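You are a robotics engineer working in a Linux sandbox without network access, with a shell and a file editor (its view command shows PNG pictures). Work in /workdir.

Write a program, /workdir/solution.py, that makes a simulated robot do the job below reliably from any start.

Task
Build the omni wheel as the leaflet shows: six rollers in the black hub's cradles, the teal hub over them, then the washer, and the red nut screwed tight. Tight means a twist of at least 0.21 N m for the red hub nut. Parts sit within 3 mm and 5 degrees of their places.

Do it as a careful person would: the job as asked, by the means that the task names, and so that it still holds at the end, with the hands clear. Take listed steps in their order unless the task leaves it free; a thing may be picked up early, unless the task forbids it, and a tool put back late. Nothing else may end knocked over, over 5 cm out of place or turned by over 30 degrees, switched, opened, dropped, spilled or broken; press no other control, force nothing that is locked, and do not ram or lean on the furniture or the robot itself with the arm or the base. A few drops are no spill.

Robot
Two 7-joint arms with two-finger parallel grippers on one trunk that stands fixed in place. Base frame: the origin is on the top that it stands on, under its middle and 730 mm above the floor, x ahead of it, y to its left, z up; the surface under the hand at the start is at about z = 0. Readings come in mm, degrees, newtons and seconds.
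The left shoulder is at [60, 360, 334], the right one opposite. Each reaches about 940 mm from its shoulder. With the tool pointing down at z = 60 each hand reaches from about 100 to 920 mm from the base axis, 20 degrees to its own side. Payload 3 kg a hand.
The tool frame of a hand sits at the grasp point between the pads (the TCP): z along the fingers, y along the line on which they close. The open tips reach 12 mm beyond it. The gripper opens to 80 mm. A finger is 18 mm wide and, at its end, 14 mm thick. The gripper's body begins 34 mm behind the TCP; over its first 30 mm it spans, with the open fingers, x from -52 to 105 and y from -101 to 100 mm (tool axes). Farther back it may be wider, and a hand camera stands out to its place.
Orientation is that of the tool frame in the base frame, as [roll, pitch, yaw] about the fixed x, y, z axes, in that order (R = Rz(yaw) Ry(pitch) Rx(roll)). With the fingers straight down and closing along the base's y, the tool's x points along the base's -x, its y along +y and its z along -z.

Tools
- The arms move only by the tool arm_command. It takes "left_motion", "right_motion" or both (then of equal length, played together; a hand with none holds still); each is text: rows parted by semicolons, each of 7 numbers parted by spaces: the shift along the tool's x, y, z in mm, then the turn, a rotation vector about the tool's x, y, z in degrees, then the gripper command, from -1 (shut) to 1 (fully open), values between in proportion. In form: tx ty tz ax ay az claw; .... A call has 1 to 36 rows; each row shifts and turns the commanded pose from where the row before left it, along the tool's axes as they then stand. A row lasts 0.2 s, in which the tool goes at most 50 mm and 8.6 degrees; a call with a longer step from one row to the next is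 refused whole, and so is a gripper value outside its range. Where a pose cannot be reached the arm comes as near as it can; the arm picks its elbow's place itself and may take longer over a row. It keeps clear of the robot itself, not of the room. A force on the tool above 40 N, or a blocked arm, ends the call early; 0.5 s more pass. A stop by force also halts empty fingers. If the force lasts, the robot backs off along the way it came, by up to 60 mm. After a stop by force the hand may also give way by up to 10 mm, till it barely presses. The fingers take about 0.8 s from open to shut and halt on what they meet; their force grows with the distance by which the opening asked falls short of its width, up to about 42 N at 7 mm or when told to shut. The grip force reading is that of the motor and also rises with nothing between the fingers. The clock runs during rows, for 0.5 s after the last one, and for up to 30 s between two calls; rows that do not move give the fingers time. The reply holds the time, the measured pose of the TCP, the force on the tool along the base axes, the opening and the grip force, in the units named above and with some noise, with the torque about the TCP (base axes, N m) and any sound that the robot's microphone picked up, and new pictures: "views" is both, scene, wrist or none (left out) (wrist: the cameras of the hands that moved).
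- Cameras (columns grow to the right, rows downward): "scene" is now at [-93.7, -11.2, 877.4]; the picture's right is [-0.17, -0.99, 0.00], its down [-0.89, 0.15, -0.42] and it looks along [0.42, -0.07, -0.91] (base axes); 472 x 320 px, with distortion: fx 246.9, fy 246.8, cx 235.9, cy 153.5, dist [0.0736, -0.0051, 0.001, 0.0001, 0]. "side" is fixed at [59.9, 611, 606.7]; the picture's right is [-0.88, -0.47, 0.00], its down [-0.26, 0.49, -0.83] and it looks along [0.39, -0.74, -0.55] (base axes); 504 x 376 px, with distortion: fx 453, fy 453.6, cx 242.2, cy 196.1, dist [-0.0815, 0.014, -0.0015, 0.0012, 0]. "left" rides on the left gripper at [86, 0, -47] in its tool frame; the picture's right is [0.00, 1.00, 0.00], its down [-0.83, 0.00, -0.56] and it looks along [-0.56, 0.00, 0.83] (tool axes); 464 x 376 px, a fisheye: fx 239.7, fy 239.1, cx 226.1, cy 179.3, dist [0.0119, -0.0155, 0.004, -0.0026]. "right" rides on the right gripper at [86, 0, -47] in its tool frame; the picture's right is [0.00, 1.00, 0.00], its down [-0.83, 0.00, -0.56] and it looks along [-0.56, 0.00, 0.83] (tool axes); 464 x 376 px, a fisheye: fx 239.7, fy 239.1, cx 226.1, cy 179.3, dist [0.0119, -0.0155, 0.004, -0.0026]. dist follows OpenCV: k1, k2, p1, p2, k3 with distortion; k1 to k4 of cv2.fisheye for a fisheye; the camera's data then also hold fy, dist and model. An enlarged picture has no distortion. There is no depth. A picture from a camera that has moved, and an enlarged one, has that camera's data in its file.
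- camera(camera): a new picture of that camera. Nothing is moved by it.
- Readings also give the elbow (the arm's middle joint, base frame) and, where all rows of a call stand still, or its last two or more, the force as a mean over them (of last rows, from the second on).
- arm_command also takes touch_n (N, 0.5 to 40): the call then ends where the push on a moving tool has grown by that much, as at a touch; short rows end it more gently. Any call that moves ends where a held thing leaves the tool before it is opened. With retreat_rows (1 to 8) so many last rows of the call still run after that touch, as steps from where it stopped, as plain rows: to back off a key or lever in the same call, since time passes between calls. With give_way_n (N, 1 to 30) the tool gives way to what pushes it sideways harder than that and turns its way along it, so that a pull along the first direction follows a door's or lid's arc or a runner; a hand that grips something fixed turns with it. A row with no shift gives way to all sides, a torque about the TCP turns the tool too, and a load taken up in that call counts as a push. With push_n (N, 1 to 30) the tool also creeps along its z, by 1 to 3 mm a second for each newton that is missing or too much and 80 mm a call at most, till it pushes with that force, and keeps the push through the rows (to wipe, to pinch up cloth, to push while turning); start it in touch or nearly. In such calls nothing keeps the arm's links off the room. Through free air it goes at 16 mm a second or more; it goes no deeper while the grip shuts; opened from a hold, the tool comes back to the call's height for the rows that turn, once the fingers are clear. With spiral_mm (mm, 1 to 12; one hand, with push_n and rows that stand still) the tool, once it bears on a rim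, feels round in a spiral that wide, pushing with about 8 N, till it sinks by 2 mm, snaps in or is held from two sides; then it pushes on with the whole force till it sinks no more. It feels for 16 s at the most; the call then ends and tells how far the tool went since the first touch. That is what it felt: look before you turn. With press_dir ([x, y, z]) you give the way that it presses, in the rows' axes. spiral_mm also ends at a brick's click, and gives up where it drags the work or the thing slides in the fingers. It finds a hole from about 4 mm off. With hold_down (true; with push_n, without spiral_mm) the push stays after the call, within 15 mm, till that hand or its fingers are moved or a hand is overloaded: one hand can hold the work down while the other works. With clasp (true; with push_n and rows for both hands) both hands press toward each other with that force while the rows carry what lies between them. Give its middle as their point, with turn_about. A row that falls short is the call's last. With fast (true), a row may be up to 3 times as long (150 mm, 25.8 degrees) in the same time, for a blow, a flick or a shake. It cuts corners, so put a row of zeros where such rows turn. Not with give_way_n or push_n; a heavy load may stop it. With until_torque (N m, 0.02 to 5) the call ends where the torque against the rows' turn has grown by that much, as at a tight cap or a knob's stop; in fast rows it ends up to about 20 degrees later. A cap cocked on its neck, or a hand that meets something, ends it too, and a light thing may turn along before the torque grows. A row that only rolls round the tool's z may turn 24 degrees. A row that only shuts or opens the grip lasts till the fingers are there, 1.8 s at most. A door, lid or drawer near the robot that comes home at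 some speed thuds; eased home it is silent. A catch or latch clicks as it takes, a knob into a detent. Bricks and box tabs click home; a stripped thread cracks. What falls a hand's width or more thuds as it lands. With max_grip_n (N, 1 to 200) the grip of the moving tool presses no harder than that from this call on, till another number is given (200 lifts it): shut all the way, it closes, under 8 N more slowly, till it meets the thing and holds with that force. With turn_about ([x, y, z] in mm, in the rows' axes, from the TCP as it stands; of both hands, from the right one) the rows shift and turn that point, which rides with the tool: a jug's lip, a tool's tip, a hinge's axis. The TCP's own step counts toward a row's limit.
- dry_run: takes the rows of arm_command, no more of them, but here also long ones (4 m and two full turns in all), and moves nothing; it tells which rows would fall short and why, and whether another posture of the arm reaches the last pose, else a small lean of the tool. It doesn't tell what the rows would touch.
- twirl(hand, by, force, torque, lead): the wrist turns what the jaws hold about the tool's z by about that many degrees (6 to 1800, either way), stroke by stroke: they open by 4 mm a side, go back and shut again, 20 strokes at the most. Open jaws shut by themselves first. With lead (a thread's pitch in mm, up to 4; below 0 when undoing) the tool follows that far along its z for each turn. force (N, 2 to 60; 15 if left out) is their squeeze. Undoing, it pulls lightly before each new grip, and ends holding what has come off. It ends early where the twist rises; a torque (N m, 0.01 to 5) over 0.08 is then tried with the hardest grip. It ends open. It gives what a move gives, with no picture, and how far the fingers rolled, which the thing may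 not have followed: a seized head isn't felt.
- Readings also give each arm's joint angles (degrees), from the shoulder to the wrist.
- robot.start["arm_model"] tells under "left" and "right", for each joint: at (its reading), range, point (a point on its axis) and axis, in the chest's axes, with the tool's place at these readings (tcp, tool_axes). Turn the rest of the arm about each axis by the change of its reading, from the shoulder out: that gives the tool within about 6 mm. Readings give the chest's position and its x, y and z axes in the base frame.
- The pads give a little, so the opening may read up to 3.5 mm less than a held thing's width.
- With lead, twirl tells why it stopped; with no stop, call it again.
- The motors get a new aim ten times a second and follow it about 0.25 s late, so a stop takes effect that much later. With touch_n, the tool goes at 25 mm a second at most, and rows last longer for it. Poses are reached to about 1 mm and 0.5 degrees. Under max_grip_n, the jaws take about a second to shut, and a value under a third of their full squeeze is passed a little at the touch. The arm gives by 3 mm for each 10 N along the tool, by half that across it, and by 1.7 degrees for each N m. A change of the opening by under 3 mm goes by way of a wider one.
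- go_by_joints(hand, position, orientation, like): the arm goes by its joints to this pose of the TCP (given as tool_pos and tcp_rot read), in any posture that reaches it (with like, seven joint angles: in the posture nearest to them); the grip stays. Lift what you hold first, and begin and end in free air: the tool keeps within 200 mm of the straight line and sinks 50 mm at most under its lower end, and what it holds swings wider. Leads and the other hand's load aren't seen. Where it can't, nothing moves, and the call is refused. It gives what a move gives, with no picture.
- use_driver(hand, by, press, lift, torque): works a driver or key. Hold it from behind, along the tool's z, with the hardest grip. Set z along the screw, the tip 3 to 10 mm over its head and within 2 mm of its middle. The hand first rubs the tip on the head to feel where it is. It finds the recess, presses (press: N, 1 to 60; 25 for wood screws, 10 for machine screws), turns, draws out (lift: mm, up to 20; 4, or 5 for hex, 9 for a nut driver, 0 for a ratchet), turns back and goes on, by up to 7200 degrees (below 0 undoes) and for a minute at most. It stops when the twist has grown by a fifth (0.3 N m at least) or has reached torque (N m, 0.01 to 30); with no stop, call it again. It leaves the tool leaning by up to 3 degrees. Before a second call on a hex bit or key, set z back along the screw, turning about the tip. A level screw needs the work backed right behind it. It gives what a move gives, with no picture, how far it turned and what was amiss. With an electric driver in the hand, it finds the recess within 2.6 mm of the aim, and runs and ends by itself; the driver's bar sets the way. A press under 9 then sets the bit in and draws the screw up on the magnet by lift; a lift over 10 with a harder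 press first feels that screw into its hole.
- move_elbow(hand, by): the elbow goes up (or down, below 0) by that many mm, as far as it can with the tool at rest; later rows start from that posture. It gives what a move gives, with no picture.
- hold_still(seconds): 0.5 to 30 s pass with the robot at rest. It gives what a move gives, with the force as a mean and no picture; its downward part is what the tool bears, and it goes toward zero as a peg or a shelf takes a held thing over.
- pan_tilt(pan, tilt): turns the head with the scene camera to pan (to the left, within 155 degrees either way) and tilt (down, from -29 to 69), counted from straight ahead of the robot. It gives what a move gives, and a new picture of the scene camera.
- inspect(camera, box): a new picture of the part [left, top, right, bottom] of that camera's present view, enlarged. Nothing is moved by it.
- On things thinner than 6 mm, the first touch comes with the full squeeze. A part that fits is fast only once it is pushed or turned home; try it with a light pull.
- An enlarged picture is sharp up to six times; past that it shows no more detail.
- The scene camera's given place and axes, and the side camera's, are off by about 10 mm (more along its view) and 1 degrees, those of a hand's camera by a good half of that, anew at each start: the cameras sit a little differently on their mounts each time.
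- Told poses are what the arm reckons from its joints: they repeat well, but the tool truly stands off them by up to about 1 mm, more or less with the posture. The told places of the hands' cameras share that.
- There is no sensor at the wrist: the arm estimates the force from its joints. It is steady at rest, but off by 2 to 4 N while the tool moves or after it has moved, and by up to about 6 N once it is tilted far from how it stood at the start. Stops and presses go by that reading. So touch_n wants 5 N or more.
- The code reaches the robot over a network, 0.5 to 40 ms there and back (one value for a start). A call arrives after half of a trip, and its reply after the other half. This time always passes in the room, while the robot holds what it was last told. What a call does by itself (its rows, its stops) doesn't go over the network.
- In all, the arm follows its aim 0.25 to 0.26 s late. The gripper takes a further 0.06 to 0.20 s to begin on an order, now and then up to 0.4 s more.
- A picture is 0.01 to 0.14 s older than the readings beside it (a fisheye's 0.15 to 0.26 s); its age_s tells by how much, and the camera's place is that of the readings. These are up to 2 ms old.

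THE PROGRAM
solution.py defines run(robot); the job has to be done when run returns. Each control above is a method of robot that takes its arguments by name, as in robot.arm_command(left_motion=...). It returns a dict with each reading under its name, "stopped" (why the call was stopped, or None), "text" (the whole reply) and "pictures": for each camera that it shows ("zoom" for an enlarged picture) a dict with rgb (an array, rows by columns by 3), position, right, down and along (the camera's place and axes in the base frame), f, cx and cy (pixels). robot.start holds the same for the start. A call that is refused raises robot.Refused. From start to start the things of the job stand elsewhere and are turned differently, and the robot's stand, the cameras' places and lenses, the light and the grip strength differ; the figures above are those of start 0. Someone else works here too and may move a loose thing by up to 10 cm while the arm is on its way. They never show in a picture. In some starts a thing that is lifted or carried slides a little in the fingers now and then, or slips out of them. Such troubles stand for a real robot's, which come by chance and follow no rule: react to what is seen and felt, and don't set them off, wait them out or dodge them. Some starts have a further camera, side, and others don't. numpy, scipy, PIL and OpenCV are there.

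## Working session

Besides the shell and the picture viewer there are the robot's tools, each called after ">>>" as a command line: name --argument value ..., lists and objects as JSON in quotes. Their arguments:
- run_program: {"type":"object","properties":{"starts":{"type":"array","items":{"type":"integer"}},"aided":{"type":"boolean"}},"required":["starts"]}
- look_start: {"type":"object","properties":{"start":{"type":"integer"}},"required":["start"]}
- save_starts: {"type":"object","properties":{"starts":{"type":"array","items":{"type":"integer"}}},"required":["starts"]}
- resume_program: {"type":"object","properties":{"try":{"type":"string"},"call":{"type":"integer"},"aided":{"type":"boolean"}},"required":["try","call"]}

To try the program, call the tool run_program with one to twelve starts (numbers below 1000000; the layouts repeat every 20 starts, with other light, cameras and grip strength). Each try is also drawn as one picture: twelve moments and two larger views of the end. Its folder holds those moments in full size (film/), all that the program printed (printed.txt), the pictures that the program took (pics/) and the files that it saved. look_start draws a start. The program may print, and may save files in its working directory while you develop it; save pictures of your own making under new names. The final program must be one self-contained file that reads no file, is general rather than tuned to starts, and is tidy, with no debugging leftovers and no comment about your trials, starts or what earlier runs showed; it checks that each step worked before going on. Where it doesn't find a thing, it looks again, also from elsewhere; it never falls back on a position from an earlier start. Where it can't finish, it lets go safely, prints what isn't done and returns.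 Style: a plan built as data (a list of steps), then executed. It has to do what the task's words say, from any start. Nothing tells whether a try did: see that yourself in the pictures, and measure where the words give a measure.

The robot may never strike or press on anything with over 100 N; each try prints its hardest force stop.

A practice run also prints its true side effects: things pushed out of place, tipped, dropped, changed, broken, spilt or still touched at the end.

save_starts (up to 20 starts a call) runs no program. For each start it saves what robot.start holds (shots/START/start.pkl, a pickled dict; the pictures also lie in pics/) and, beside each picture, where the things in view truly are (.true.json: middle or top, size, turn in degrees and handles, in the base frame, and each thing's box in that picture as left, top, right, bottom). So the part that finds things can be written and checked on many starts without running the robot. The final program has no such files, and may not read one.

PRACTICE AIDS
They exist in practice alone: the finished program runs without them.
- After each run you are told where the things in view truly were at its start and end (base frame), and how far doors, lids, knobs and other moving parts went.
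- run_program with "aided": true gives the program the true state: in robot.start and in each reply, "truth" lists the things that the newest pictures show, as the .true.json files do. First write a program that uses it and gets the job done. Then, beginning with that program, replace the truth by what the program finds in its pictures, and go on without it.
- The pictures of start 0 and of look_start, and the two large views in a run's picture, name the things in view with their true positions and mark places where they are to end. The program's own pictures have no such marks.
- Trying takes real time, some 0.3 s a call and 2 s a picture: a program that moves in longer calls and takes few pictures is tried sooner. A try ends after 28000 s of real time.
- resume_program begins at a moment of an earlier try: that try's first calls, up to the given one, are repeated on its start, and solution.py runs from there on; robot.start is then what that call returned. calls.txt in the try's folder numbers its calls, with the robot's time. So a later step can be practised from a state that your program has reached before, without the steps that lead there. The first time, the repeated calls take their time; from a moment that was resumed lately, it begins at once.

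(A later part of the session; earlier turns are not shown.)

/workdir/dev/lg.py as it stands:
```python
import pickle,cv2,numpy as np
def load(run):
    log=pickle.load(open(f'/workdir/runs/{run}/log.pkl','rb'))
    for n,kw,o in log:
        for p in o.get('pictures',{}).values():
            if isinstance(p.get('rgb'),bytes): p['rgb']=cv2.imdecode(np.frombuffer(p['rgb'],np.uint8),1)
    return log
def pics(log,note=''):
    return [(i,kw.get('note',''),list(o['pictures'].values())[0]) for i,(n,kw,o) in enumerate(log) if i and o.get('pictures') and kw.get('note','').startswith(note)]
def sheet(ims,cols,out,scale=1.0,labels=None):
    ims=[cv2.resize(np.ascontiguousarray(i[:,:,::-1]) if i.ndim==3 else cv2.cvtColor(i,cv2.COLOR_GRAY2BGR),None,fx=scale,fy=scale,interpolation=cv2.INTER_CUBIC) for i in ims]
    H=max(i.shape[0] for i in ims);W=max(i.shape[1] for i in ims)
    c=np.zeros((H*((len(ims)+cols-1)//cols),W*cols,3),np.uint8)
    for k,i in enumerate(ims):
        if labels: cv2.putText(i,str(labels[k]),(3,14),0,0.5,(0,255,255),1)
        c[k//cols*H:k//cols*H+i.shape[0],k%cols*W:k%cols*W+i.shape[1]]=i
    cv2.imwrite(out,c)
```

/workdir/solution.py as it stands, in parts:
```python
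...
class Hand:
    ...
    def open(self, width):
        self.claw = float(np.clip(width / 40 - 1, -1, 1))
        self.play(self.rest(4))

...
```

```bash
cd /workdir && python3 - <<'EOF'
import sys; sys.path.insert(0,'dev')
from lg import *
log=load('017_start19')
for i in (57,59,61,63):
    n,kw,o=log[i]; print(i,n,{k:v for k,v in o.items() if k not in('pictures','truth','text') and not k.startswith(('right','chest','head'))}); print([ (t['name'],t['centre'],t['yaw'],t['foot_top_z']) for t in o.get('truth',[]) if 'nut' in t['name'] or 'black' in t['name']])
print(log[63][2]['text'])
P=pics(log)
sel=[(i,n,p) for i,n,p in P if i in (38,51,58,60,62,64,67,29)]
sheet([p['rgb'] for i,_,p in sel],4,'/tmp/a.png',0.85,[f'{i} {n}' for i,n,p in sel])
EOF
```

```text
57 arm_command {'stopped': "stopped in row 10 (left hand): the force on the tool changed by as much as was asked; the commanded pose now lies on the row's line, as far along as the tool got", 'clock': 628.8, 'left_tool_pos': [328.3, 78.8, 63.6], 'left_tcp_rot': [-179.3, 0.5, 133.0], 'left_ft_force': [0.0, 0.1, 0.7], 'left_wrist_torque': [-0.06, 0.03, 0.16], 'left_opening': 27.1, 'left_grasp_force': 16.3, 'left_joint angles': [36.2, 11.0, 8.6, 157.5, -4.9, 11.2, 2.4], 'left_elbow': [165.9, 267.1, 629.0], "left joints allow a turn about the tool's z of": [260.0, -170.0], 'stopped in row 10 (left hand)': "the force on the tool changed by as much as was asked; the commanded pose now lies on the row's line, as far along as the tool got"}
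[('red hub nut', [328.0, 80.0, 54.0], -105.0, [47.0, 60.0]), ('black lower hub', [328.0, 80.0, 31.0], -90.0, [8.0, 53.0])]
59 twirl {'stopped': None, 'clock': 693.9, 'left_tool_pos': [327.8, 79.9, 61.3], 'left_tcp_rot': [179.9, -0.7, -108.0], 'left_ft_force': [0.1, 1.3, 0.9], 'left_mean force': [-0.14, 1.12, 1.3], 'left_wrist_torque': [-0.16, 0.02, -0.04], 'left_opening': 42.1, 'left_grasp_force': 0.0, 'left_joint angles': [-25.3, 27.4, 58.7, 152.1, -62.0, 25.7, -198.2], 'left_elbow': [256.0, 375.0, 595.0], 'fingers rolled': 1140.0, 'strokes': 7}
[('red hub nut', [328.0, 80.0, 50.0], -163.0, [43.0, 56.0]), ('black lower hub', [328.0, 80.0, 31.0], -90.0, [8.0, 53.0])]
61 twirl {'stopped': None, 'clock': 755.3, 'left_tool_pos': [328.2, 80.0, 58.9], 'left_tcp_rot': [178.9, -0.8, -98.3], 'left_ft_force': [-0.6, -1.1, -0.1], 'left_mean force': [-0.52, -0.46, -0.06], 'left_wrist_torque': [0.02, -0.08, -0.01], 'left_opening': 42.1, 'left_grasp_force': 0.1, 'left_joint angles': [-26.1, 29.1, 59.1, 151.6, -62.3, 26.7, -189.0], 'left_elbow': [262.0, 380.1, 590.2], 'fingers rolled': 890.0, 'strokes': 6}
[('red hub nut', [328.0, 80.0, 47.0], 27.0, [40.0, 53.0]), ('black lower hub', [328.0, 80.0, 31.0], -91.0, [8.0, 53.0])]
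63 twirl {'stopped': None, 'clock': 819.8, 'left_tool_pos': [328.5, 80.7, 60.7], 'left_tcp_rot': [178.9, -1.2, -99.1], 'left_ft_force': [-1.9, 0.0, 0.3], 'left_mean force': [-1.98, -0.07, 0.26], 'left_wrist_torque': [-0.14, -0.17, 0.0], 'left_opening': 42.3, 'left_grasp_force': 0.1, 'left_joint angles': [-28.0, 29.9, 60.5, 151.7, -63.1, 27.4, -189.7], 'left_elbow': [264.0, 386.9, 587.9], 'fingers rolled': 900.0, 'strokes': 6}
[('red hub nut', [328.0, 80.0, 46.0], -120.0, [40.0, 53.0]), ('black lower hub', [328.0, 80.0, 31.0], -91.0, [8.0, 53.0])]
clock: 819.8
left_tool_pos: [328.5, 80.7, 60.7]
left_tcp_rot: [178.9, -1.2, -99.1]
left_ft_force: [-1.9, 0.0, 0.3]
left_mean force: [-1.98, -0.07, 0.26]
left_wrist_torque: [-0.14, -0.17, 0.0]
left_opening: 42.3
left_grasp_force: 0.1
left_joint angles: [-28.0, 29.9, 60.5, 151.7, -63.1, 27.4, -189.7]
left_elbow: [264.0, 386.9, 587.9]
right_tool_pos: [399.8, -359.7, 520.0]
right_tcp_rot: [180.0, -0.1, -90.0]
right_ft_force: [-0.9, -1.0, 0.8]
right_mean force: [-0.79, -0.9, 0.82]
right_wrist_torque: [0.27, 0.13, -0.08]
right_opening: 25.3
right_grasp_force: 0.1
right_joint angles: [0.9, -38.0, -0.5, 126.4, -0.4, 91.7, -89.5]
right_elbow: [-70.0, -363.1, 633.9]
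chest position: [-0.2, 0.0, 333.8]
chest axes: [[1.0, 0.0, 0.0], [0.0, 1.0, 0.0], [0.0, 0.0, 1.0]]
head pan, tilt: [0.1, 64.0]
fingers rolled: 900.0
strokes: 6
```

View /tmp/a.png

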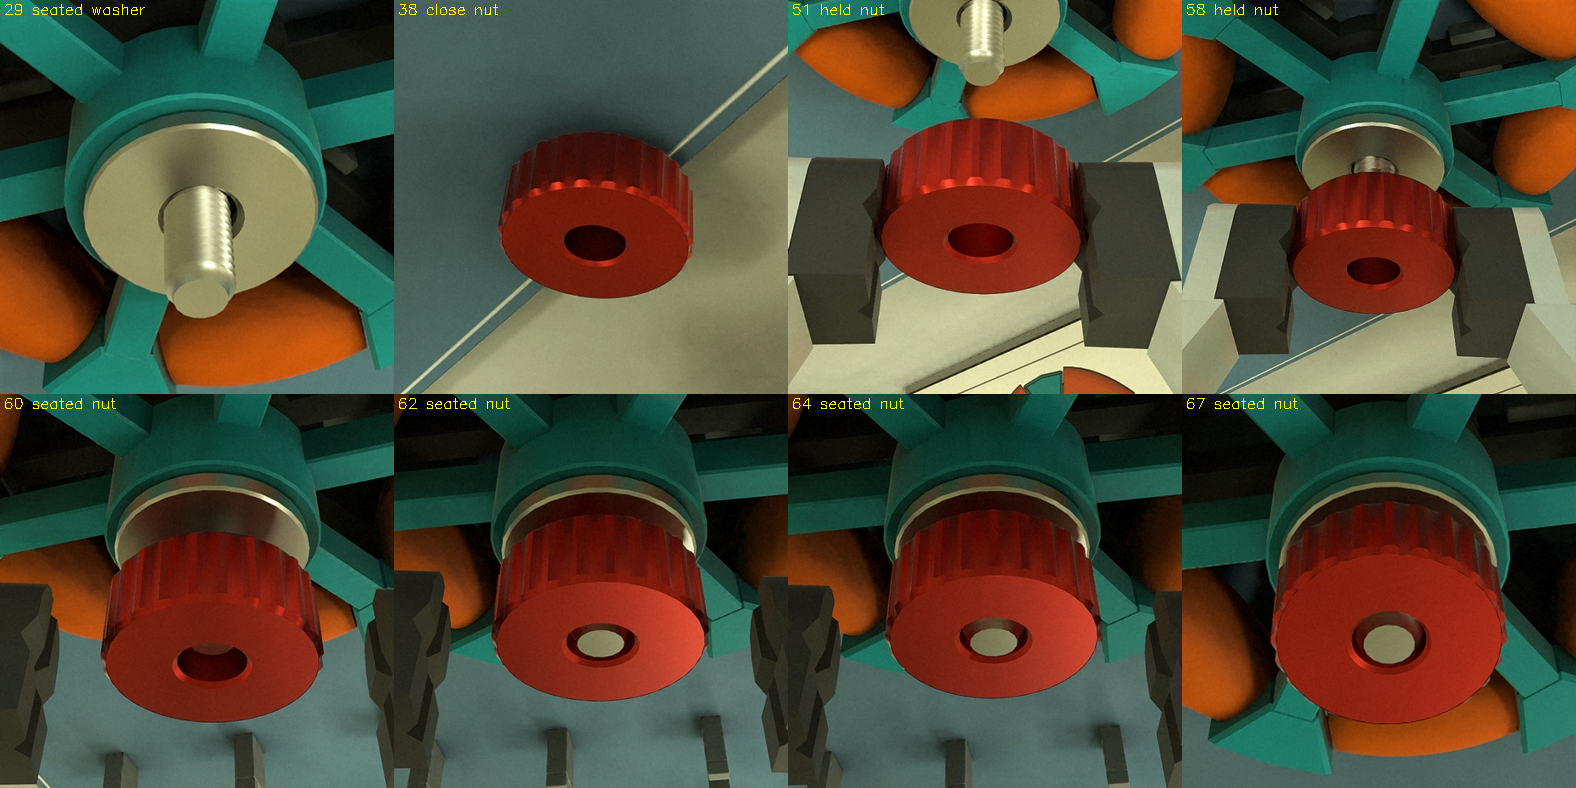

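```bash
cd /workdir && grep -n twirl runs/017_start19/calls.txt; cat src/[a-z]_*.py > solution.py && cat >> solution.py <<'EOF'

def run(robot):
    def show(tag, r):
        T = {t['name']: t for t in r.get('truth', [])}
        n, b = T.get('red hub nut', {}), T.get('black lower hub', {})
        print(tag, r['clock'], r['left_tool_pos'], r['left_tcp_rot'][2], 'open', r['left_opening'], r['left_grasp_force'], 'F', r['left_ft_force'], 'T', r['left_wrist_torque'], 'j7', r['left_joint angles'][6], 'nut', n.get('yaw'), n.get('foot_top_z'), 'hub', b.get('yaw'), (r['stopped'] or '')[:90], [l for l in r['text'].split('\n') if 'sound' in l or 'hear' in l or 'micro' in l or 'crack' in l])
        return r
    def cmd(rows, **k): return robot.arm_command(left_motion='; '.join(rows), **k)
    Z = lambda c: f'0 0 0 0 0 0 {c}'
    print(robot.start['text'])
    r = robot.start
    sign = -1
    show('back', cmd(['0 0 0 0 0 -20 0.05'] * 3 + ['0 0 2 0 0 0 0.05', Z(0.05), Z(0.05)]))
    show('free', cmd(['0 0 0 0 0 3 0.05'] * 3 + [Z(0.05)] * 3))
    show('free', cmd(['0 0 0 0 0 -3 0.05'] * 3 + [Z(0.05)] * 3))
    for stroke, force in ((0, 20), (1, 40)):
        show('shut', cmd([Z(-1)] * 6, max_grip_n=force))
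        for k in range(24):
            r = show(k, cmd(['0 0 0.02 0 0 3 -1'] * 3 + [Z(-1)] * 3))
        show('open', cmd([Z(0.05)] * 5))
        show('back', cmd(['0 0 0 0 0 -24 0.05'] * 9 + [Z(0.05)] * 2))
EOF
```

```text
444:444 693.9 s twirl
446:446 755.3 s twirl
448:448 819.8 s twirl
```

```bash
cd /workdir && sed -i "s/\['0 0 0 0 0 -20 0.05'\] \* 3/['0 0 0 0 0 -24 0.05'] * 9/" solution.py && tail -12 solution.py
```

```text
    print(robot.start['text'])
    r = robot.start
    sign = -1
    show('back', cmd(['0 0 0 0 0 -24 0.05'] * 9 + ['0 0 2 0 0 0 0.05', Z(0.05), Z(0.05)]))
    show('free', cmd(['0 0 0 0 0 3 0.05'] * 3 + [Z(0.05)] * 3))
    show('free', cmd(['0 0 0 0 0 -3 0.05'] * 3 + [Z(0.05)] * 3))
    for stroke, force in ((0, 20), (1, 40)):
        show('shut', cmd([Z(-1)] * 6, max_grip_n=force))
        for k in range(24):
            r = show(k, cmd(['0 0 0.02 0 0 3 -1'] * 3 + [Z(-1)] * 3))
        show('open', cmd([Z(0.05)] * 5))
        show('back', cmd(['0 0 0 0 0 -24 0.05'] * 9 + [Z(0.05)] * 2))
```

>>> resume_program --try "017_start19" --call 446 --aided true

```text
start 19: the program ran to its end; ended at 858 s after 57 calls; force stops 0; side effects: none; picture: runs/018_start19/film.png
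truly, at the start (base frame, mm): orange roller middle [459.0, 30.0, 10.0], turned 108.0 degrees; orange roller middle [203.0, 221.0, 10.0], turned -51.0 degrees; orange roller middle [240.0, 305.0, 18.0], turned -139.0 degrees; orange roller middle [200.0, -34.0, 10.0], turned 25.0 degrees; orange roller middle [469.0, 320.0, 10.0], turned -156.0 degrees; orange roller middle [403.0, 239.0, 18.0], turned -157.0 degrees; teal upper hub middle [238.0, -136.0, 16.0], turned 161.0 degrees; steel hub washer middle [368.0, -165.0, 19.0], turned -90.0 degrees; red hub nut middle [411.0, -62.0, 15.0], turned -116.0 degrees; leaflet middle [587.0, 64.0, 133.0], turned -89.0 degrees; orange club t-shirt middle [586.0, -350.0, 39.0], its own corners (two of the hem, then the upper outer ends) [[667.0, -354.0, 6.0], [591.0, -372.0, 5.0], [570.0, -251.0, 5.0], [647.0, -423.0, 7.0]], the middle of its top edge [494.0, -297.0, 6.0], 17% lying open; gray shirt tote middle [595.0, -340.0, 43.0], turned 90.0 degrees; black lower hub middle [328.0, 80.0, 31.0], turned -90.0 degrees; omni wheel kit board middle [320.0, 80.0, 12.0], turned -90.0 degrees
truly, at the end (base frame, mm): orange roller middle [291.0, 60.0, 19.0], turned 119.0 degrees; orange roller middle [364.0, 101.0, 19.0], turned -61.0 degrees; orange roller middle [292.0, 102.0, 19.0], turned -121.0 degrees; orange roller middle [327.0, 38.0, 19.0], turned -1.0 degrees; orange roller middle [364.0, 58.0, 19.0], turned -121.0 degrees; orange roller middle [329.0, 122.0, 19.0], turned 179.0 degrees; teal upper hub middle [328.0, 80.0, 29.0], turned 149.0 degrees; steel hub washer middle [328.0, 80.0, 38.0], turned -92.0 degrees; red hub nut middle [328.0, 80.0, 46.0], turned -127.0 degrees; black lower hub middle [328.0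, 80.0, 31.0], turned -91.0 degrees; omni wheel kit board middle [320.0, 80.0, 12.0], turned -90.0 degrees; leaflet middle [587.0, 64.0, 133.0], turned -89.0 degrees
  []
8 827.6 [328.1, 79.8, 57.2] 37.0 open 27.1 20.6 F [-1.3, 1.4, 0.0] T [-0.23, -0.18, 0.19] j7 -70.3 nut -125.0 [40.0, 53.0] hub -91.0  []
9 829.4 [328.2, 79.9, 57.3] 27.8 open 27.1 20.9 F [2.1, -0.8, -0.4] T [-0.09, -0.04, 0.12] j7 -78.2 nut -125.0 [40.0, 53.0] hub -91.0  []
10 831.1 [328.1, 79.8, 57.2] 19.0 open 26.8 21.5 F [0.9, 0.4, 1.4] T [-0.19, 0.14, 0.14] j7 -85.8 nut -125.0 [40.0, 53.0] hub -91.0  []
11 832.9 [328.0, 79.8, 57.2] 9.7 open 27.0 20.7 F [0.6, -0.3, -0.1] T [-0.03, 0.14, 0.11] j7 -93.9 nut -125.0 [40.0, 53.0] hub -91.0  []
12 834.6 [328.1, 79.9, 57.5] 0.9 open 26.8 21.3 F [1.6, -1.5, 0.0] T [0.04, -0.17, 0.09] j7 -100.6 nut -125.0 [40.0, 53.0] hub -91.0  []
13 836.3 [328.1, 79.8, 57.2] -7.9 open 27.1 20.3 F [-0.7, -0.5, 0.8] T [-0.07, -0.11, 0.17] j7 -109.0 nut -126.0 [40.0, 53.0] hub -91.0  []
14 838.0 [328.4, 79.7, 57.3] -17.2 open 27.1 20.9 F [0.6, -0.5, 0.9] T [-0.07, -0.05, 0.08] j7 -117.0 nut -126.0 [40.0, 53.0] hub -91.0  []
15 839.8 [327.7, 80.2, 57.2] -26.1 open 26.8 20.9 F [-0.8, 0.9, -0.2] T [-0.11, -0.11, 0.15] j7 -124.5 nut -126.0 [40.0, 53.0] hub -91.0  []
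16 841.5 [327.7, 80.2, 57.3] -35.1 open 27.0 20.5 F [-2.1, -1.1, 0.2] T [0.05, -0.25, 0.18] j7 -132.3 nut -126.0 [40.0, 53.0] hub -91.0  []
17 843.2 [327.7, 80.4, 57.3] -44.3 open 26.8 21.0 F [0.4, 0.0, 0.9] T [0.01, 0.09, 0.05] j7 -140.2 nut -126.0 [40.0, 53.0] hub -91.0  []
18 845.0 [327.5, 80.3, 57.2] -53.3 open 27.1 21.4 F [0.2, -0.4, 2.0] T [0.01, -0.05, 0.21] j7 -147.8 nut -126.0 [40.0, 53.0] hub -91.0  []
19 846.7 [327.5, 80.5, 57.3] -62.1 open 27.3 21.3 F [-1.4, -0.4, 2.3] T [0.04, -0.26, 0.02] j7 -155.5 nut -126.0 [40.0, 53.0] hub -91.0  []
20 848.5 [327.8, 80.2, 57.2] -71.2 open 27.0 21.5 F [0.4, 0.3, 0.8] T [-0.03, 0.0, 0.17] j7 -163.9 nut -126.0 [40.0, 53.0] hub -91.0  []
21 850.2 [327.9, 80.4, 57.2] -80.2 open 27.0 21.1 F [0.0, 0.3, 0.2] T [-0.08, -0.09, 0.1] j7 -171.7 nut -127.0 [40.0, 53.0] hub -91.0  []
22 851.9 [328.0, 80.6, 57.4] -89.1 open 26.8 21.2 F [-1.9, 1.2, -1.4] T [-0.24, -0.25, 0.05] j7 -180.3 nut -127.0 [40.0, 53.0] hub -91.0  []
23 853.7 [328.1, 80.7, 57.3] -98.1 open 27.1 20.7 F [-0.3, 0.7, 0.8] T [0.07, 0.02, 0.26] j7 -188.2 nut -127.0 [40.0, 53.0] hub -91.0  []
open 855.4 [328.1, 80.7, 57.3] -98.1 open 42.1 0.3 F [0.7, -1.9, 0.3] T [0.07, 0.02, 0.12] j7 -188.2 nut -127.0 [40.0, 53.0] hub -91.0  []
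back 858.1 [327.5, 80.6, 57.3] 117.8 open 42.1 0.1 F [-0.5, 0.0, 0.7] T [-0.17, -0.07, -0.08] j7 -1.4 nut -127.0 [40.0, 53.0] hub -91.0  []
```

```bash
cd /workdir && cat runs/018_start19/printed.txt | cut -c1-250 | tail -62
```

```text
chest position: [-0.2, 0.0, 333.8]
chest axes: [[1.0, 0.0, 0.0], [0.0, 1.0, 0.0], [0.0, 0.0, 1.0]]
head pan, tilt: [0.1, 64.0]
fingers rolled: 890.0
strokes: 6
back 758.2 [328.1, 80.5, 57.0] 117.7 open 42.1 0.0 F [0.3, -1.2, 0.6] T [0.08, 0.06, 0.06] j7 -1.9 nut 27.0 [40.0, 53.0] hub -91.0  []
free 760.0 [328.1, 80.4, 56.9] 108.7 open 42.1 0.1 F [-1.3, 0.1, 0.0] T [-0.01, -0.16, -0.03] j7 -9.4 nut 27.0 [40.0, 53.0] hub -91.0  []
free 761.7 [328.0, 80.4, 56.8] 117.5 open 42.1 0.0 F [-0.4, 0.5, 0.1] T [-0.16, -0.09, 0.08] j7 -2.0 nut 27.0 [40.0, 53.0] hub -91.0  []
shut 763.8 [327.9, 80.3, 56.8] 117.5 open 27.0 21.2 F [-2.1, 0.1, 2.3] T [-0.1, -0.07, 0.06] j7 -2.0 nut 27.0 [40.0, 53.0] hub -91.0  []
0 765.6 [327.9, 80.3, 56.7] 108.8 open 27.0 21.4 F [-1.5, 0.1, -2.1] T [-0.11, -0.17, 0.05] j7 -9.3 nut 18.0 [40.0, 53.0] hub -91.0  []
1 767.3 [327.9, 80.3, 56.7] 99.6 open 27.0 21.6 F [-0.3, 0.1, 2.6] T [-0.12, -0.07, 0.12] j7 -17.2 nut 9.0 [40.0, 53.0] hub -91.0  []
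2 769.0 [328.0, 80.4, 56.7] 90.8 open 27.0 20.9 F [-0.4, 1.2, 1.3] T [-0.14, -0.14, 0.04] j7 -25.1 nut 0.0 [40.0, 53.0] hub -91.0  []
3 770.8 [328.1, 80.3, 56.7] 81.8 open 27.0 21.6 F [-1.0, 2.2, 1.3] T [-0.34, -0.07, -0.11] j7 -32.8 nut -9.0 [40.0, 53.0] hub -91.0  []
4 772.5 [328.2, 80.3, 56.6] 72.6 open 27.0 21.0 F [-0.6, -0.3, 2.7] T [0.0, -0.14, 0.04] j7 -40.6 nut -18.0 [40.0, 53.0] hub -91.0  []
5 774.2 [328.2, 80.3, 56.6] 63.9 open 27.0 21.4 F [0.9, 1.0, 1.3] T [-0.12, -0.02, 0.0] j7 -47.7 nut -27.0 [40.0, 53.0] hub -91.0  []
6 776.0 [328.3, 80.2, 56.5] 54.8 open 27.0 20.4 F [-0.5, 0.1, 1.1] T [-0.13, -0.11, -0.02] j7 -55.5 nut -36.0 [40.0, 53.0] hub -91.0  []
7 777.7 [328.3, 80.2, 56.5] 45.7 open 27.0 20.7 F [1.2, 0.0, 1.1] T [-0.17, 0.03, 0.05] j7 -62.9 nut -45.0 [40.0, 53.0] hub -91.0  []
8 779.4 [328.3, 80.2, 56.5] 36.6 open 27.0 21.1 F [1.4, -0.1, 1.3] T [-0.16, 0.15, 0.08] j7 -70.9 nut -54.0 [40.0, 53.0] hub -91.0  []
9 781.2 [328.4, 80.0, 56.3] 27.7 open 27.0 21.3 F [0.8, -0.9, 2.4] T [0.09, 0.07, -0.04] j7 -78.5 nut -63.0 [40.0, 53.0] hub -91.0  []
10 782.9 [328.3, 80.1, 56.4] 18.7 open 27.0 21.6 F [0.7, 0.0, 1.5] T [-0.04, 0.03, 0.05] j7 -85.7 nut -72.0 [40.0, 53.0] hub -91.0  []
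11 784.6 [328.4, 80.1, 56.3] 10.0 open 27.0 21.2 F [-0.8, 0.5, 0.3] T [-0.08, -0.08, 0.11] j7 -93.4 nut -80.0 [40.0, 53.0] hub -91.0  []
12 786.4 [328.3, 80.0, 56.4] 0.7 open 27.0 20.9 F [-0.7, 0.4, 1.5] T [-0.13, -0.07, 0.05] j7 -101.4 nut -90.0 [40.0, 53.0] hub -91.0  []
13 788.1 [328.3, 80.0, 56.5] -8.2 open 27.0 21.1 F [0.2, 1.6, -0.1] T [-0.17, -0.01, 0.0] j7 -108.9 nut -98.0 [40.0, 53.0] hub -91.0  []
14 789.8 [328.4, 79.8, 56.4] -17.2 open 27.0 20.8 F [-0.2, 1.1, -0.4] T [-0.15, 0.01, 0.07] j7 -116.8 nut -107.0 [40.0, 53.0] hub -91.0  []
15 791.6 [327.6, 80.0, 56.2] -26.1 open 26.8 20.7 F [0.3, -0.5, 0.8] T [0.01, 0.12, 0.02] j7 -124.4 nut -110.0 [40.0, 53.0] hub -91.0  []
16 793.3 [327.7, 80.2, 56.5] -35.0 open 26.8 21.3 F [-0.7, -0.6, 1.4] T [0.12, -0.06, 0.13] j7 -132.2 nut -115.0 [40.0, 53.0] hub -91.0  []
17 795.0 [327.5, 80.4, 56.5] -43.8 open 27.0 21.6 F [1.1, 0.7, 0.5] T [-0.06, 0.19, 0.19] j7 -139.9 nut -121.0 [40.0, 53.0] hub -91.0  []
18 796.8 [327.6, 80.6, 56.8] -53.0 open 27.3 21.3 F [0.1, 1.9, 1.8] T [-0.19, 0.03, 0.15] j7 -147.7 nut -122.0 [40.0, 53.0] hub -91.0  []
19 798.5 [327.6, 80.3, 56.6] -62.0 open 27.1 20.6 F [1.6, 1.3, 0.9] T [0.14, 0.07, 0.07] j7 -155.3 nut -122.0 [40.0, 53.0] hub -91.0  []
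20 800.2 [327.9, 80.4, 56.7] -71.1 open 26.8 20.9 F [-2.3, 0.3, 1.0] T [-0.02, -0.35, 0.15] j7 -163.8 nut -122.0 [40.0, 53.0] hub -91.0  []
21 802.0 [328.0, 80.5, 56.8] -80.2 open 27.0 20.7 F [-0.2, -0.3, 1.3] T [-0.1, -0.05, 0.11] j7 -171.7 nut -123.0 [40.0, 53.0] hub -91.0  []
22 803.7 [328.3, 80.8, 56.8] -89.0 open 27.0 21.3 F [0.0, 1.0, -0.4] T [0.0, -0.12, 0.1] j7 -180.1 nut -123.0 [40.0, 53.0] hub -91.0  []
23 805.4 [328.3, 80.5, 56.8] -98.0 open 27.3 21.2 F [-1.5, 0.6, -0.4] T [-0.17, -0.15, 0.17] j7 -187.9 nut -123.0 [40.0, 53.0] hub -91.0  []
open 807.2 [328.3, 80.5, 56.7] -98.5 open 42.3 0.0 F [-1.4, 0.7, 0.0] T [-0.17, -0.05, 0.0] j7 -188.4 nut -123.0 [40.0, 53.0] hub -91.0  []
back 809.9 [327.6, 80.0, 57.2] 117.8 open 42.3 0.0 F [-0.8, 1.7, 0.0] T [-0.26, -0.12, 0.04] j7 -2.5 nut -123.0 [40.0, 53.0] hub -91.0  []
shut 812.0 [327.7, 80.1, 57.2] 117.7 open 27.1 20.8 F [0.4, 1.8, 1.1] T [-0.32, 0.03, 0.09] j7 -2.6 nut -123.0 [40.0, 53.0] hub -91.0  []
0 813.8 [327.7, 80.5, 57.2] 109.0 open 26.8 21.0 F [-0.8, -1.0, 2.0] T [0.1, -0.07, 0.2] j7 -9.4 nut -123.0 [40.0, 53.0] hub -91.0  []
1 815.5 [327.8, 80.6, 57.2] 99.8 open 27.0 21.0 F [-0.3, 1.3, 0.7] T [-0.26, -0.08, 0.12] j7 -17.2 nut -124.0 [40.0, 53.0] hub -91.0  []
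2 817.2 [328.0, 80.7, 57.2] 91.0 open 26.8 21.3 F [0.7, 1.7, 1.4] T [0.2, 0.0, 0.09] j7 -24.2 nut -124.0 [40.0, 53.0] hub -91.0  []
3 819.0 [328.1, 80.0, 57.3] 82.1 open 27.1 20.9 F [-2.8, 0.7, 3.2] T [-0.16, -0.24, 0.14] j7 -31.8 nut -124.0 [40.0, 53.0] hub -91.0  []
4 820.7 [328.2, 80.0, 57.4] 72.7 open 27.1 20.9 F [-1.4, -0.1, 2.3] T [0.02, 0.01, 0.06] j7 -40.0 nut -124.0 [40.0, 53.0] hub -91.0  []
5 822.4 [328.2, 80.0, 57.3] 64.1 open 26.8 20.9 F [-1.8, 2.0, 1.4] T [-0.29, -0.17, 0.11] j7 -47.3 nut -124.0 [40.0, 53.0] hub -91.0  []
6 824.2 [328.1, 79.8, 57.3] 55.0 open 27.0 21.1 F [-0.1, 1.4, 3.9] T [-0.11, 0.16, 0.05] j7 -54.7 nut -124.0 [40.0, 53.0] hub -91.0  []
7 825.9 [328.3, 80.0, 57.3] 46.0 open 26.8 20.4 F [1.3, 0.7, 0.3] T [-0.08, 0.13, 0.12] j7 -63.1 nut -125.0 [40.0, 53.0] hub -91.0  []
8 827.6 [328.1, 79.8, 57.2] 37.0 open 27.1 20.6 F [-1.3, 1.4, 0.0] T [-0.23, -0.18, 0.19] j7 -70.3 nut -125.0 [40.0, 53.0] hub -91.0  []
9 829.4 [328.2, 79.9, 57.3] 27.8 open 27.1 20.9 F [2.1, -0.8, -0.4] T [-0.09, -0.04, 0.12] j7 -78.2 nut -125.0 [40.0, 53.0] hub -91.0  []
10 831.1 [328.1, 79.8, 57.2] 19.0 open 26.8 21.5 F [0.9, 0.4, 1.4] T [-0.19, 0.14, 0.14] j7 -85.8 nut -125.0 [40.0, 53.0] hub -91.0  []
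11 832.9 [328.0, 79.8, 57.2] 9.7 open 27.0 20.7 F [0.6, -0.3, -0.1] T [-0.03, 0.14, 0.11] j7 -93.9 nut -125.0 [40.0, 53.0] hub -91.0  []
12 834.6 [328.1, 79.9, 57.5] 0.9 open 26.8 21.3 F [1.6, -1.5, 0.0] T [0.04, -0.17, 0.09] j7 -100.6 nut -125.0 [40.0, 53.0] hub -91.0  []
13 836.3 [328.1, 79.8, 57.2] -7.9 open 27.1 20.3 F [-0.7, -0.5, 0.8] T [-0.07, -0.11, 0.17] j7 -109.0 nut -126.0 [40.0, 53.0] hub -91.0  []
14 838.0 [328.4, 79.7, 57.3] -17.2 open 27.1 20.9 F [0.6, -0.5, 0.9] T [-0.07, -0.05, 0.08] j7 -117.0 nut -126.0 [40.0, 53.0] hub -91.0  []
15 839.8 [327.7, 80.2, 57.2] -26.1 open 26.8 20.9 F [-0.8, 0.9, -0.2] T [-0.11, -0.11, 0.15] j7 -124.5 nut -126.0 [40.0, 53.0] hub -91.0  []
16 841.5 [327.7, 80.2, 57.3] -35.1 open 27.0 20.5 F [-2.1, -1.1, 0.2] T [0.05, -0.25, 0.18] j7 -132.3 nut -126.0 [40.0, 53.0] hub -91.0  []
17 843.2 [327.7, 80.4, 57.3] -44.3 open 26.8 21.0 F [0.4, 0.0, 0.9] T [0.01, 0.09, 0.05] j7 -140.2 nut -126.0 [40.0, 53.0] hub -91.0  []
18 845.0 [327.5, 80.3, 57.2] -53.3 open 27.1 21.4 F [0.2, -0.4, 2.0] T [0.01, -0.05, 0.21] j7 -147.8 nut -126.0 [40.0, 53.0] hub -91.0  []
19 846.7 [327.5, 80.5, 57.3] -62.1 open 27.3 21.3 F [-1.4, -0.4, 2.3] T [0.04, -0.26, 0.02] j7 -155.5 nut -126.0 [40.0, 53.0] hub -91.0  []
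20 848.5 [327.8, 80.2, 57.2] -71.2 open 27.0 21.5 F [0.4, 0.3, 0.8] T [-0.03, 0.0, 0.17] j7 -163.9 nut -126.0 [40.0, 53.0] hub -91.0  []
21 850.2 [327.9, 80.4, 57.2] -80.2 open 27.0 21.1 F [0.0, 0.3, 0.2] T [-0.08, -0.09, 0.1] j7 -171.7 nut -127.0 [40.0, 53.0] hub -91.0  []
22 851.9 [328.0, 80.6, 57.4] -89.1 open 26.8 21.2 F [-1.9, 1.2, -1.4] T [-0.24, -0.25, 0.05] j7 -180.3 nut -127.0 [40.0, 53.0] hub -91.0  []
23 853.7 [328.1, 80.7, 57.3] -98.1 open 27.1 20.7 F [-0.3, 0.7, 0.8] T [0.07, 0.02, 0.26] j7 -188.2 nut -127.0 [40.0, 53.0] hub -91.0  []
open 855.4 [328.1, 80.7, 57.3] -98.1 open 42.1 0.3 F [0.7, -1.9, 0.3] T [0.07, 0.02, 0.12] j7 -188.2 nut -127.0 [40.0, 53.0] hub -91.0  []
back 858.1 [327.5, 80.6, 57.3] 117.8 open 42.1 0.1 F [-0.5, 0.0, 0.7] T [-0.17, -0.07, -0.08] j7 -1.4 nut -127.0 [40.0, 53.0] hub -91.0  []
```

```bash
cd /workdir && grep -n "" runs/018_start19/calls.txt | tail -3; python3 - <<'EOF'
import sys,glob,os; sys.path.insert(0,'dev')
import pickle
for f in sorted(glob.glob('runs/*/log.pkl')):
    try: log=pickle.load(open(f,'rb'))
    except Exception as e: print(f,e); continue
    print(f,max(max(o.get('left_grasp_force',0),o.get('right_grasp_force',0)) for n,k,o in log))
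EOF
cat src/[a-z]_*.py > solution.py && cat >> solution.py <<'EOF'

def run(robot):
    def show(tag, r):
        T = {t['name']: t for t in r.get('truth', [])}
        n, b = T.get('red hub nut', {}), T.get('black lower hub', {})
        print(tag, r['left_tool_pos'], r['left_tcp_rot'][2], 'open', r['left_opening'], r['left_grasp_force'], 'T', r['left_wrist_torque'][2], 'nut', n.get('yaw'), 'hub', b.get('yaw'), (r['stopped'] or '')[:90], [l for l in r['text'].split('\n') if 'sound' in l or 'hear' in l or 'micro' in l or 'crack' in l])
        return r
    def cmd(rows, **k): return robot.arm_command(left_motion='; '.join(rows), **k)
    Z = lambda c: f'0 0 0 0 0 0 {c}'
    for force in (10, 15, 18, 20, 25, 30, 60, 200):
        show(f'shut {force}', cmd([Z(-1)] * 8, max_grip_n=force))
        show('open', cmd([Z(0.05)] * 5))
    show('shut', cmd([Z(-1)] * 8, max_grip_n=200))
    for k in range(8):
        r = show(k, cmd(['0 0 0 0 0 3 -1'] * 3 + [Z(-1)] * 3))
    print([robot.hold_still(seconds=0.5)['left_wrist_torque'][2] for _ in range(10)])
    print([robot.hold_still(seconds=5)['left_wrist_torque'][2] for _ in range(4)])
    print(robot.hold_still(seconds=1)['text'])
    show('open', cmd([Z(0.05)] * 5))
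    print([robot.hold_still(seconds=0.5)['left_wrist_torque'][2] for _ in range(10)])
    r = robot.arm_command(right_motion='; '.join([Z(-1)] * 8), max_grip_n=200); print('right', r['right_grasp_force'], r['right_opening'])
EOF
```

```text
501:501 853.7 s arm_command
502:502 855.4 s arm_command
503:503 858.1 s arm_commandTraceback (most recent call last):
  File "<stdin>", line 6, in <module>
  File "<stdin>", line 6, in <genexpr>
ValueError: too many values to unpack (expected 3)
```

>>> resume_program --try "018_start19" --call 503 --aided true

```text
start 19: the program ran to its end; ended at 958 s after 52 calls; force stops 0; side effects: none; picture: runs/019_start19/film.png
truly, at the start (base frame, mm): orange roller middle [459.0, 30.0, 10.0], turned 108.0 degrees; orange roller middle [203.0, 221.0, 10.0], turned -51.0 degrees; orange roller middle [240.0, 305.0, 18.0], turned -139.0 degrees; orange roller middle [200.0, -34.0, 10.0], turned 25.0 degrees; orange roller middle [469.0, 320.0, 10.0], turned -156.0 degrees; orange roller middle [403.0, 239.0, 18.0], turned -157.0 degrees; teal upper hub middle [238.0, -136.0, 16.0], turned 161.0 degrees; steel hub washer middle [368.0, -165.0, 19.0], turned -90.0 degrees; red hub nut middle [411.0, -62.0, 15.0], turned -116.0 degrees; leaflet middle [587.0, 64.0, 133.0], turned -89.0 degrees; orange club t-shirt middle [586.0, -350.0, 39.0], its own corners (two of the hem, then the upper outer ends) [[667.0, -354.0, 6.0], [591.0, -372.0, 5.0], [570.0, -251.0, 5.0], [647.0, -423.0, 7.0]], the middle of its top edge [494.0, -297.0, 6.0], 17% lying open; gray shirt tote middle [595.0, -340.0, 43.0], turned 90.0 degrees; black lower hub middle [328.0, 80.0, 31.0], turned -90.0 degrees; omni wheel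 kit board middle [320.0, 80.0, 12.0], turned -90.0 degrees
truly, at the end (base frame, mm): orange roller middle [291.0, 60.0, 19.0], turned 119.0 degrees; orange roller middle [364.0, 101.0, 19.0], turned -60.0 degrees; orange roller middle [291.0, 102.0, 19.0], turned -120.0 degrees; orange roller middle [327.0, 38.0, 19.0], turned -1.0 degrees; orange roller middle [364.0, 59.0, 19.0], turned -121.0 degrees; orange roller middle [328.0, 122.0, 19.0], turned 179.0 degrees; teal upper hub middle [327.0, 81.0, 29.0], turned 150.0 degrees; steel hub washer middle [327.0, 80.0, 38.0], turned -91.0 degrees; red hub nut middle [327.0, 80.0, 46.0], turned -127.0 degrees; black lower hub middle [327.0, 80.0, 31.0], turned -90.0 degrees; omni wheel kit board middle [320.0, 80.0, 12.0], turned -90.0 degrees; leaflet middle [587.0, 64.0, 133.0], turned -89.0 degrees
 -91.0  []
shut 20 [327.5, 80.5, 57.2] 117.8 open 27.3 20.6 T 0.04 nut -127.0 hub -91.0  []
open [327.5, 80.5, 57.2] 117.8 open 42.3 0.1 T 0.03 nut -127.0 hub -91.0  []
shut 25 [327.5, 80.5, 57.2] 117.8 open 27.3 20.4 T -0.01 nut -127.0 hub -91.0  []
open [327.5, 80.5, 57.2] 117.8 open 42.3 0.2 T 0.02 nut -127.0 hub -91.0  []
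shut 30 [327.5, 80.5, 57.2] 117.8 open 27.3 21.1 T -0.04 nut -127.0 hub -91.0  []
open [327.5, 80.5, 57.2] 117.8 open 42.3 0.1 T 0.0 nut -127.0 hub -91.0  []
shut 60 [327.5, 80.5, 57.2] 117.8 open 27.3 20.9 T -0.01 nut -127.0 hub -91.0  []
open [327.5, 80.5, 57.1] 117.8 open 42.3 0.2 T -0.05 nut -127.0 hub -91.0  []
shut 200 [327.5, 80.5, 57.1] 117.8 open 27.3 21.0 T -0.1 nut -127.0 hub -91.0  []
open [327.5, 80.5, 57.1] 117.8 open 42.3 0.0 T -0.06 nut -127.0 hub -91.0  []
shut [327.5, 80.5, 57.1] 117.8 open 27.3 21.3 T -0.03 nut -127.0 hub -91.0  []
0 [327.7, 80.6, 57.3] 108.9 open 27.0 20.9 T 0.19 nut -127.0 hub -91.0  []
1 [327.8, 80.5, 57.3] 100.0 open 27.0 21.0 T 0.13 nut -127.0 hub -91.0  []
2 [327.9, 80.5, 57.3] 91.0 open 26.8 21.0 T 0.15 nut -127.0 hub -91.0  []
3 [328.1, 80.7, 57.4] 82.0 open 27.1 20.9 T 0.27 nut -128.0 hub -91.0  []
4 [328.1, 80.1, 57.5] 72.9 open 27.3 21.4 T 0.03 nut -128.0 hub -91.0  []
5 [328.0, 80.1, 57.3] 63.8 open 27.0 21.6 T 0.11 nut -128.0 hub -91.0  []
6 [327.8, 79.8, 57.3] 54.8 open 26.8 20.7 T 0.17 nut -128.0 hub -91.0  []
7 [327.7, 79.8, 57.4] 45.9 open 26.8 20.9 T 0.12 nut -128.0 hub -91.0  []
[0.12, 0.12, 0.1, 0.09, 0.1, 0.08, 0.11, 0.1, 0.08, 0.09]
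[0.09, 0.08, 0.08, 0.08]
clock: 943.7
left_tool_pos: [327.4, 79.9, 57.3]
left_tcp_rot: [-180.0, 1.0, 45.9]
left_ft_force: [1.5, 0.0, 0.2]
left_mean force: [1.61, -0.09, 0.36]
left_wrist_torque: [0.01, 0.09, 0.07]
left_opening: 26.8
left_grasp_force: 20.7
left_joint angles: [1.8, 16.2, 35.8, 155.2, -36.2, 14.3, -62.3]
left_elbow: [211.1, 307.0, 618.9]
right_tool_pos: [399.9, -359.9, 519.9]
right_tcp_rot: [-180.0, -0.1, -90.0]
right_ft_force: [-1.0, 0.1, 0.3]
right_mean force: [-1.01, 0.12, 0.33]
right_wrist_torque: [0.14, -0.17, -0.15]
right_opening: 25.3
right_grasp_force: 0.0
right_joint angles: [0.9, -38.0, -0.5, 126.4, -0.4, 91.7, -89.6]
right_elbow: [-70.0, -363.0, 634.1]
chest position: [-0.2, 0.0, 333.8]
chest axes: [[1.0, 0.0, 0.0], [0.0, 1.0, 0.0], [0.0, 0.0, 1.0]]
head pan, tilt: [0.1, 64.0]
open [327.3, 79.9, 56.2] 45.9 open 41.9 0.1 T 0.02 nut -127.0 hub -90.0  []
[0.0, 0.03, 0.03, 0.04, 0.04, 0.06, 0.04, 0.07, 0.05, 0.06]
right 15.0 0.0
```

```bash
cd /workdir && head -8 runs/019_start19/printed.txt; cat > solution.py <<'EOF'
def run(robot):
    Z = lambda c, n: '; '.join([f'0 0 0 0 0 0 {c}'] * n)
    r = robot.arm_command(left_motion=Z(-1, 12), right_motion=Z(-1, 12))
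    print('full', r['left_grasp_force'], r['right_grasp_force'], r['left_opening'])
    r = robot.hold_still(seconds=2)
    print('full', r['left_grasp_force'], r['right_grasp_force'], r['left_opening'])
    for f in (10, 18, 30, 200):
        robot.arm_command(left_motion=Z(-0.7, 5), right_motion=Z(-0.7, 5))
        r = robot.arm_command(left_motion=Z(-1, 12), right_motion=Z(-1, 12), max_grip_n=f)
        print(f, r['left_grasp_force'], r['right_grasp_force'], r['left_opening'])
EOF
```

```text
shut 10 [327.5, 80.5, 57.3] 117.8 open 27.6 10.1 T -0.06 nut -127.0 hub -91.0  []
open [327.5, 80.5, 57.3] 117.8 open 41.5 0.0 T -0.05 nut -127.0 hub -91.0  []
shut 15 [327.5, 80.4, 57.3] 117.8 open 27.4 13.6 T -0.1 nut -127.0 hub -91.0  []
open [327.5, 80.4, 57.3] 117.8 open 42.4 0.0 T -0.02 nut -127.0 hub -91.0  []
shut 18 [327.5, 80.5, 57.3] 117.8 open 27.4 15.9 T -0.03 nut -127.0 hub -91.0  []
open [327.5, 80.5, 57.2] 117.8 open 42.4 0.0 T 0.0 nut -127.0 hub -91.0  []
shut 20 [327.5, 80.5, 57.2] 117.8 open 27.3 20.6 T 0.04 nut -127.0 hub -91.0  []
open [327.5, 80.5, 57.2] 117.8 open 42.3 0.1 T 0.03 nut -127.0 hub -91.0  []
```

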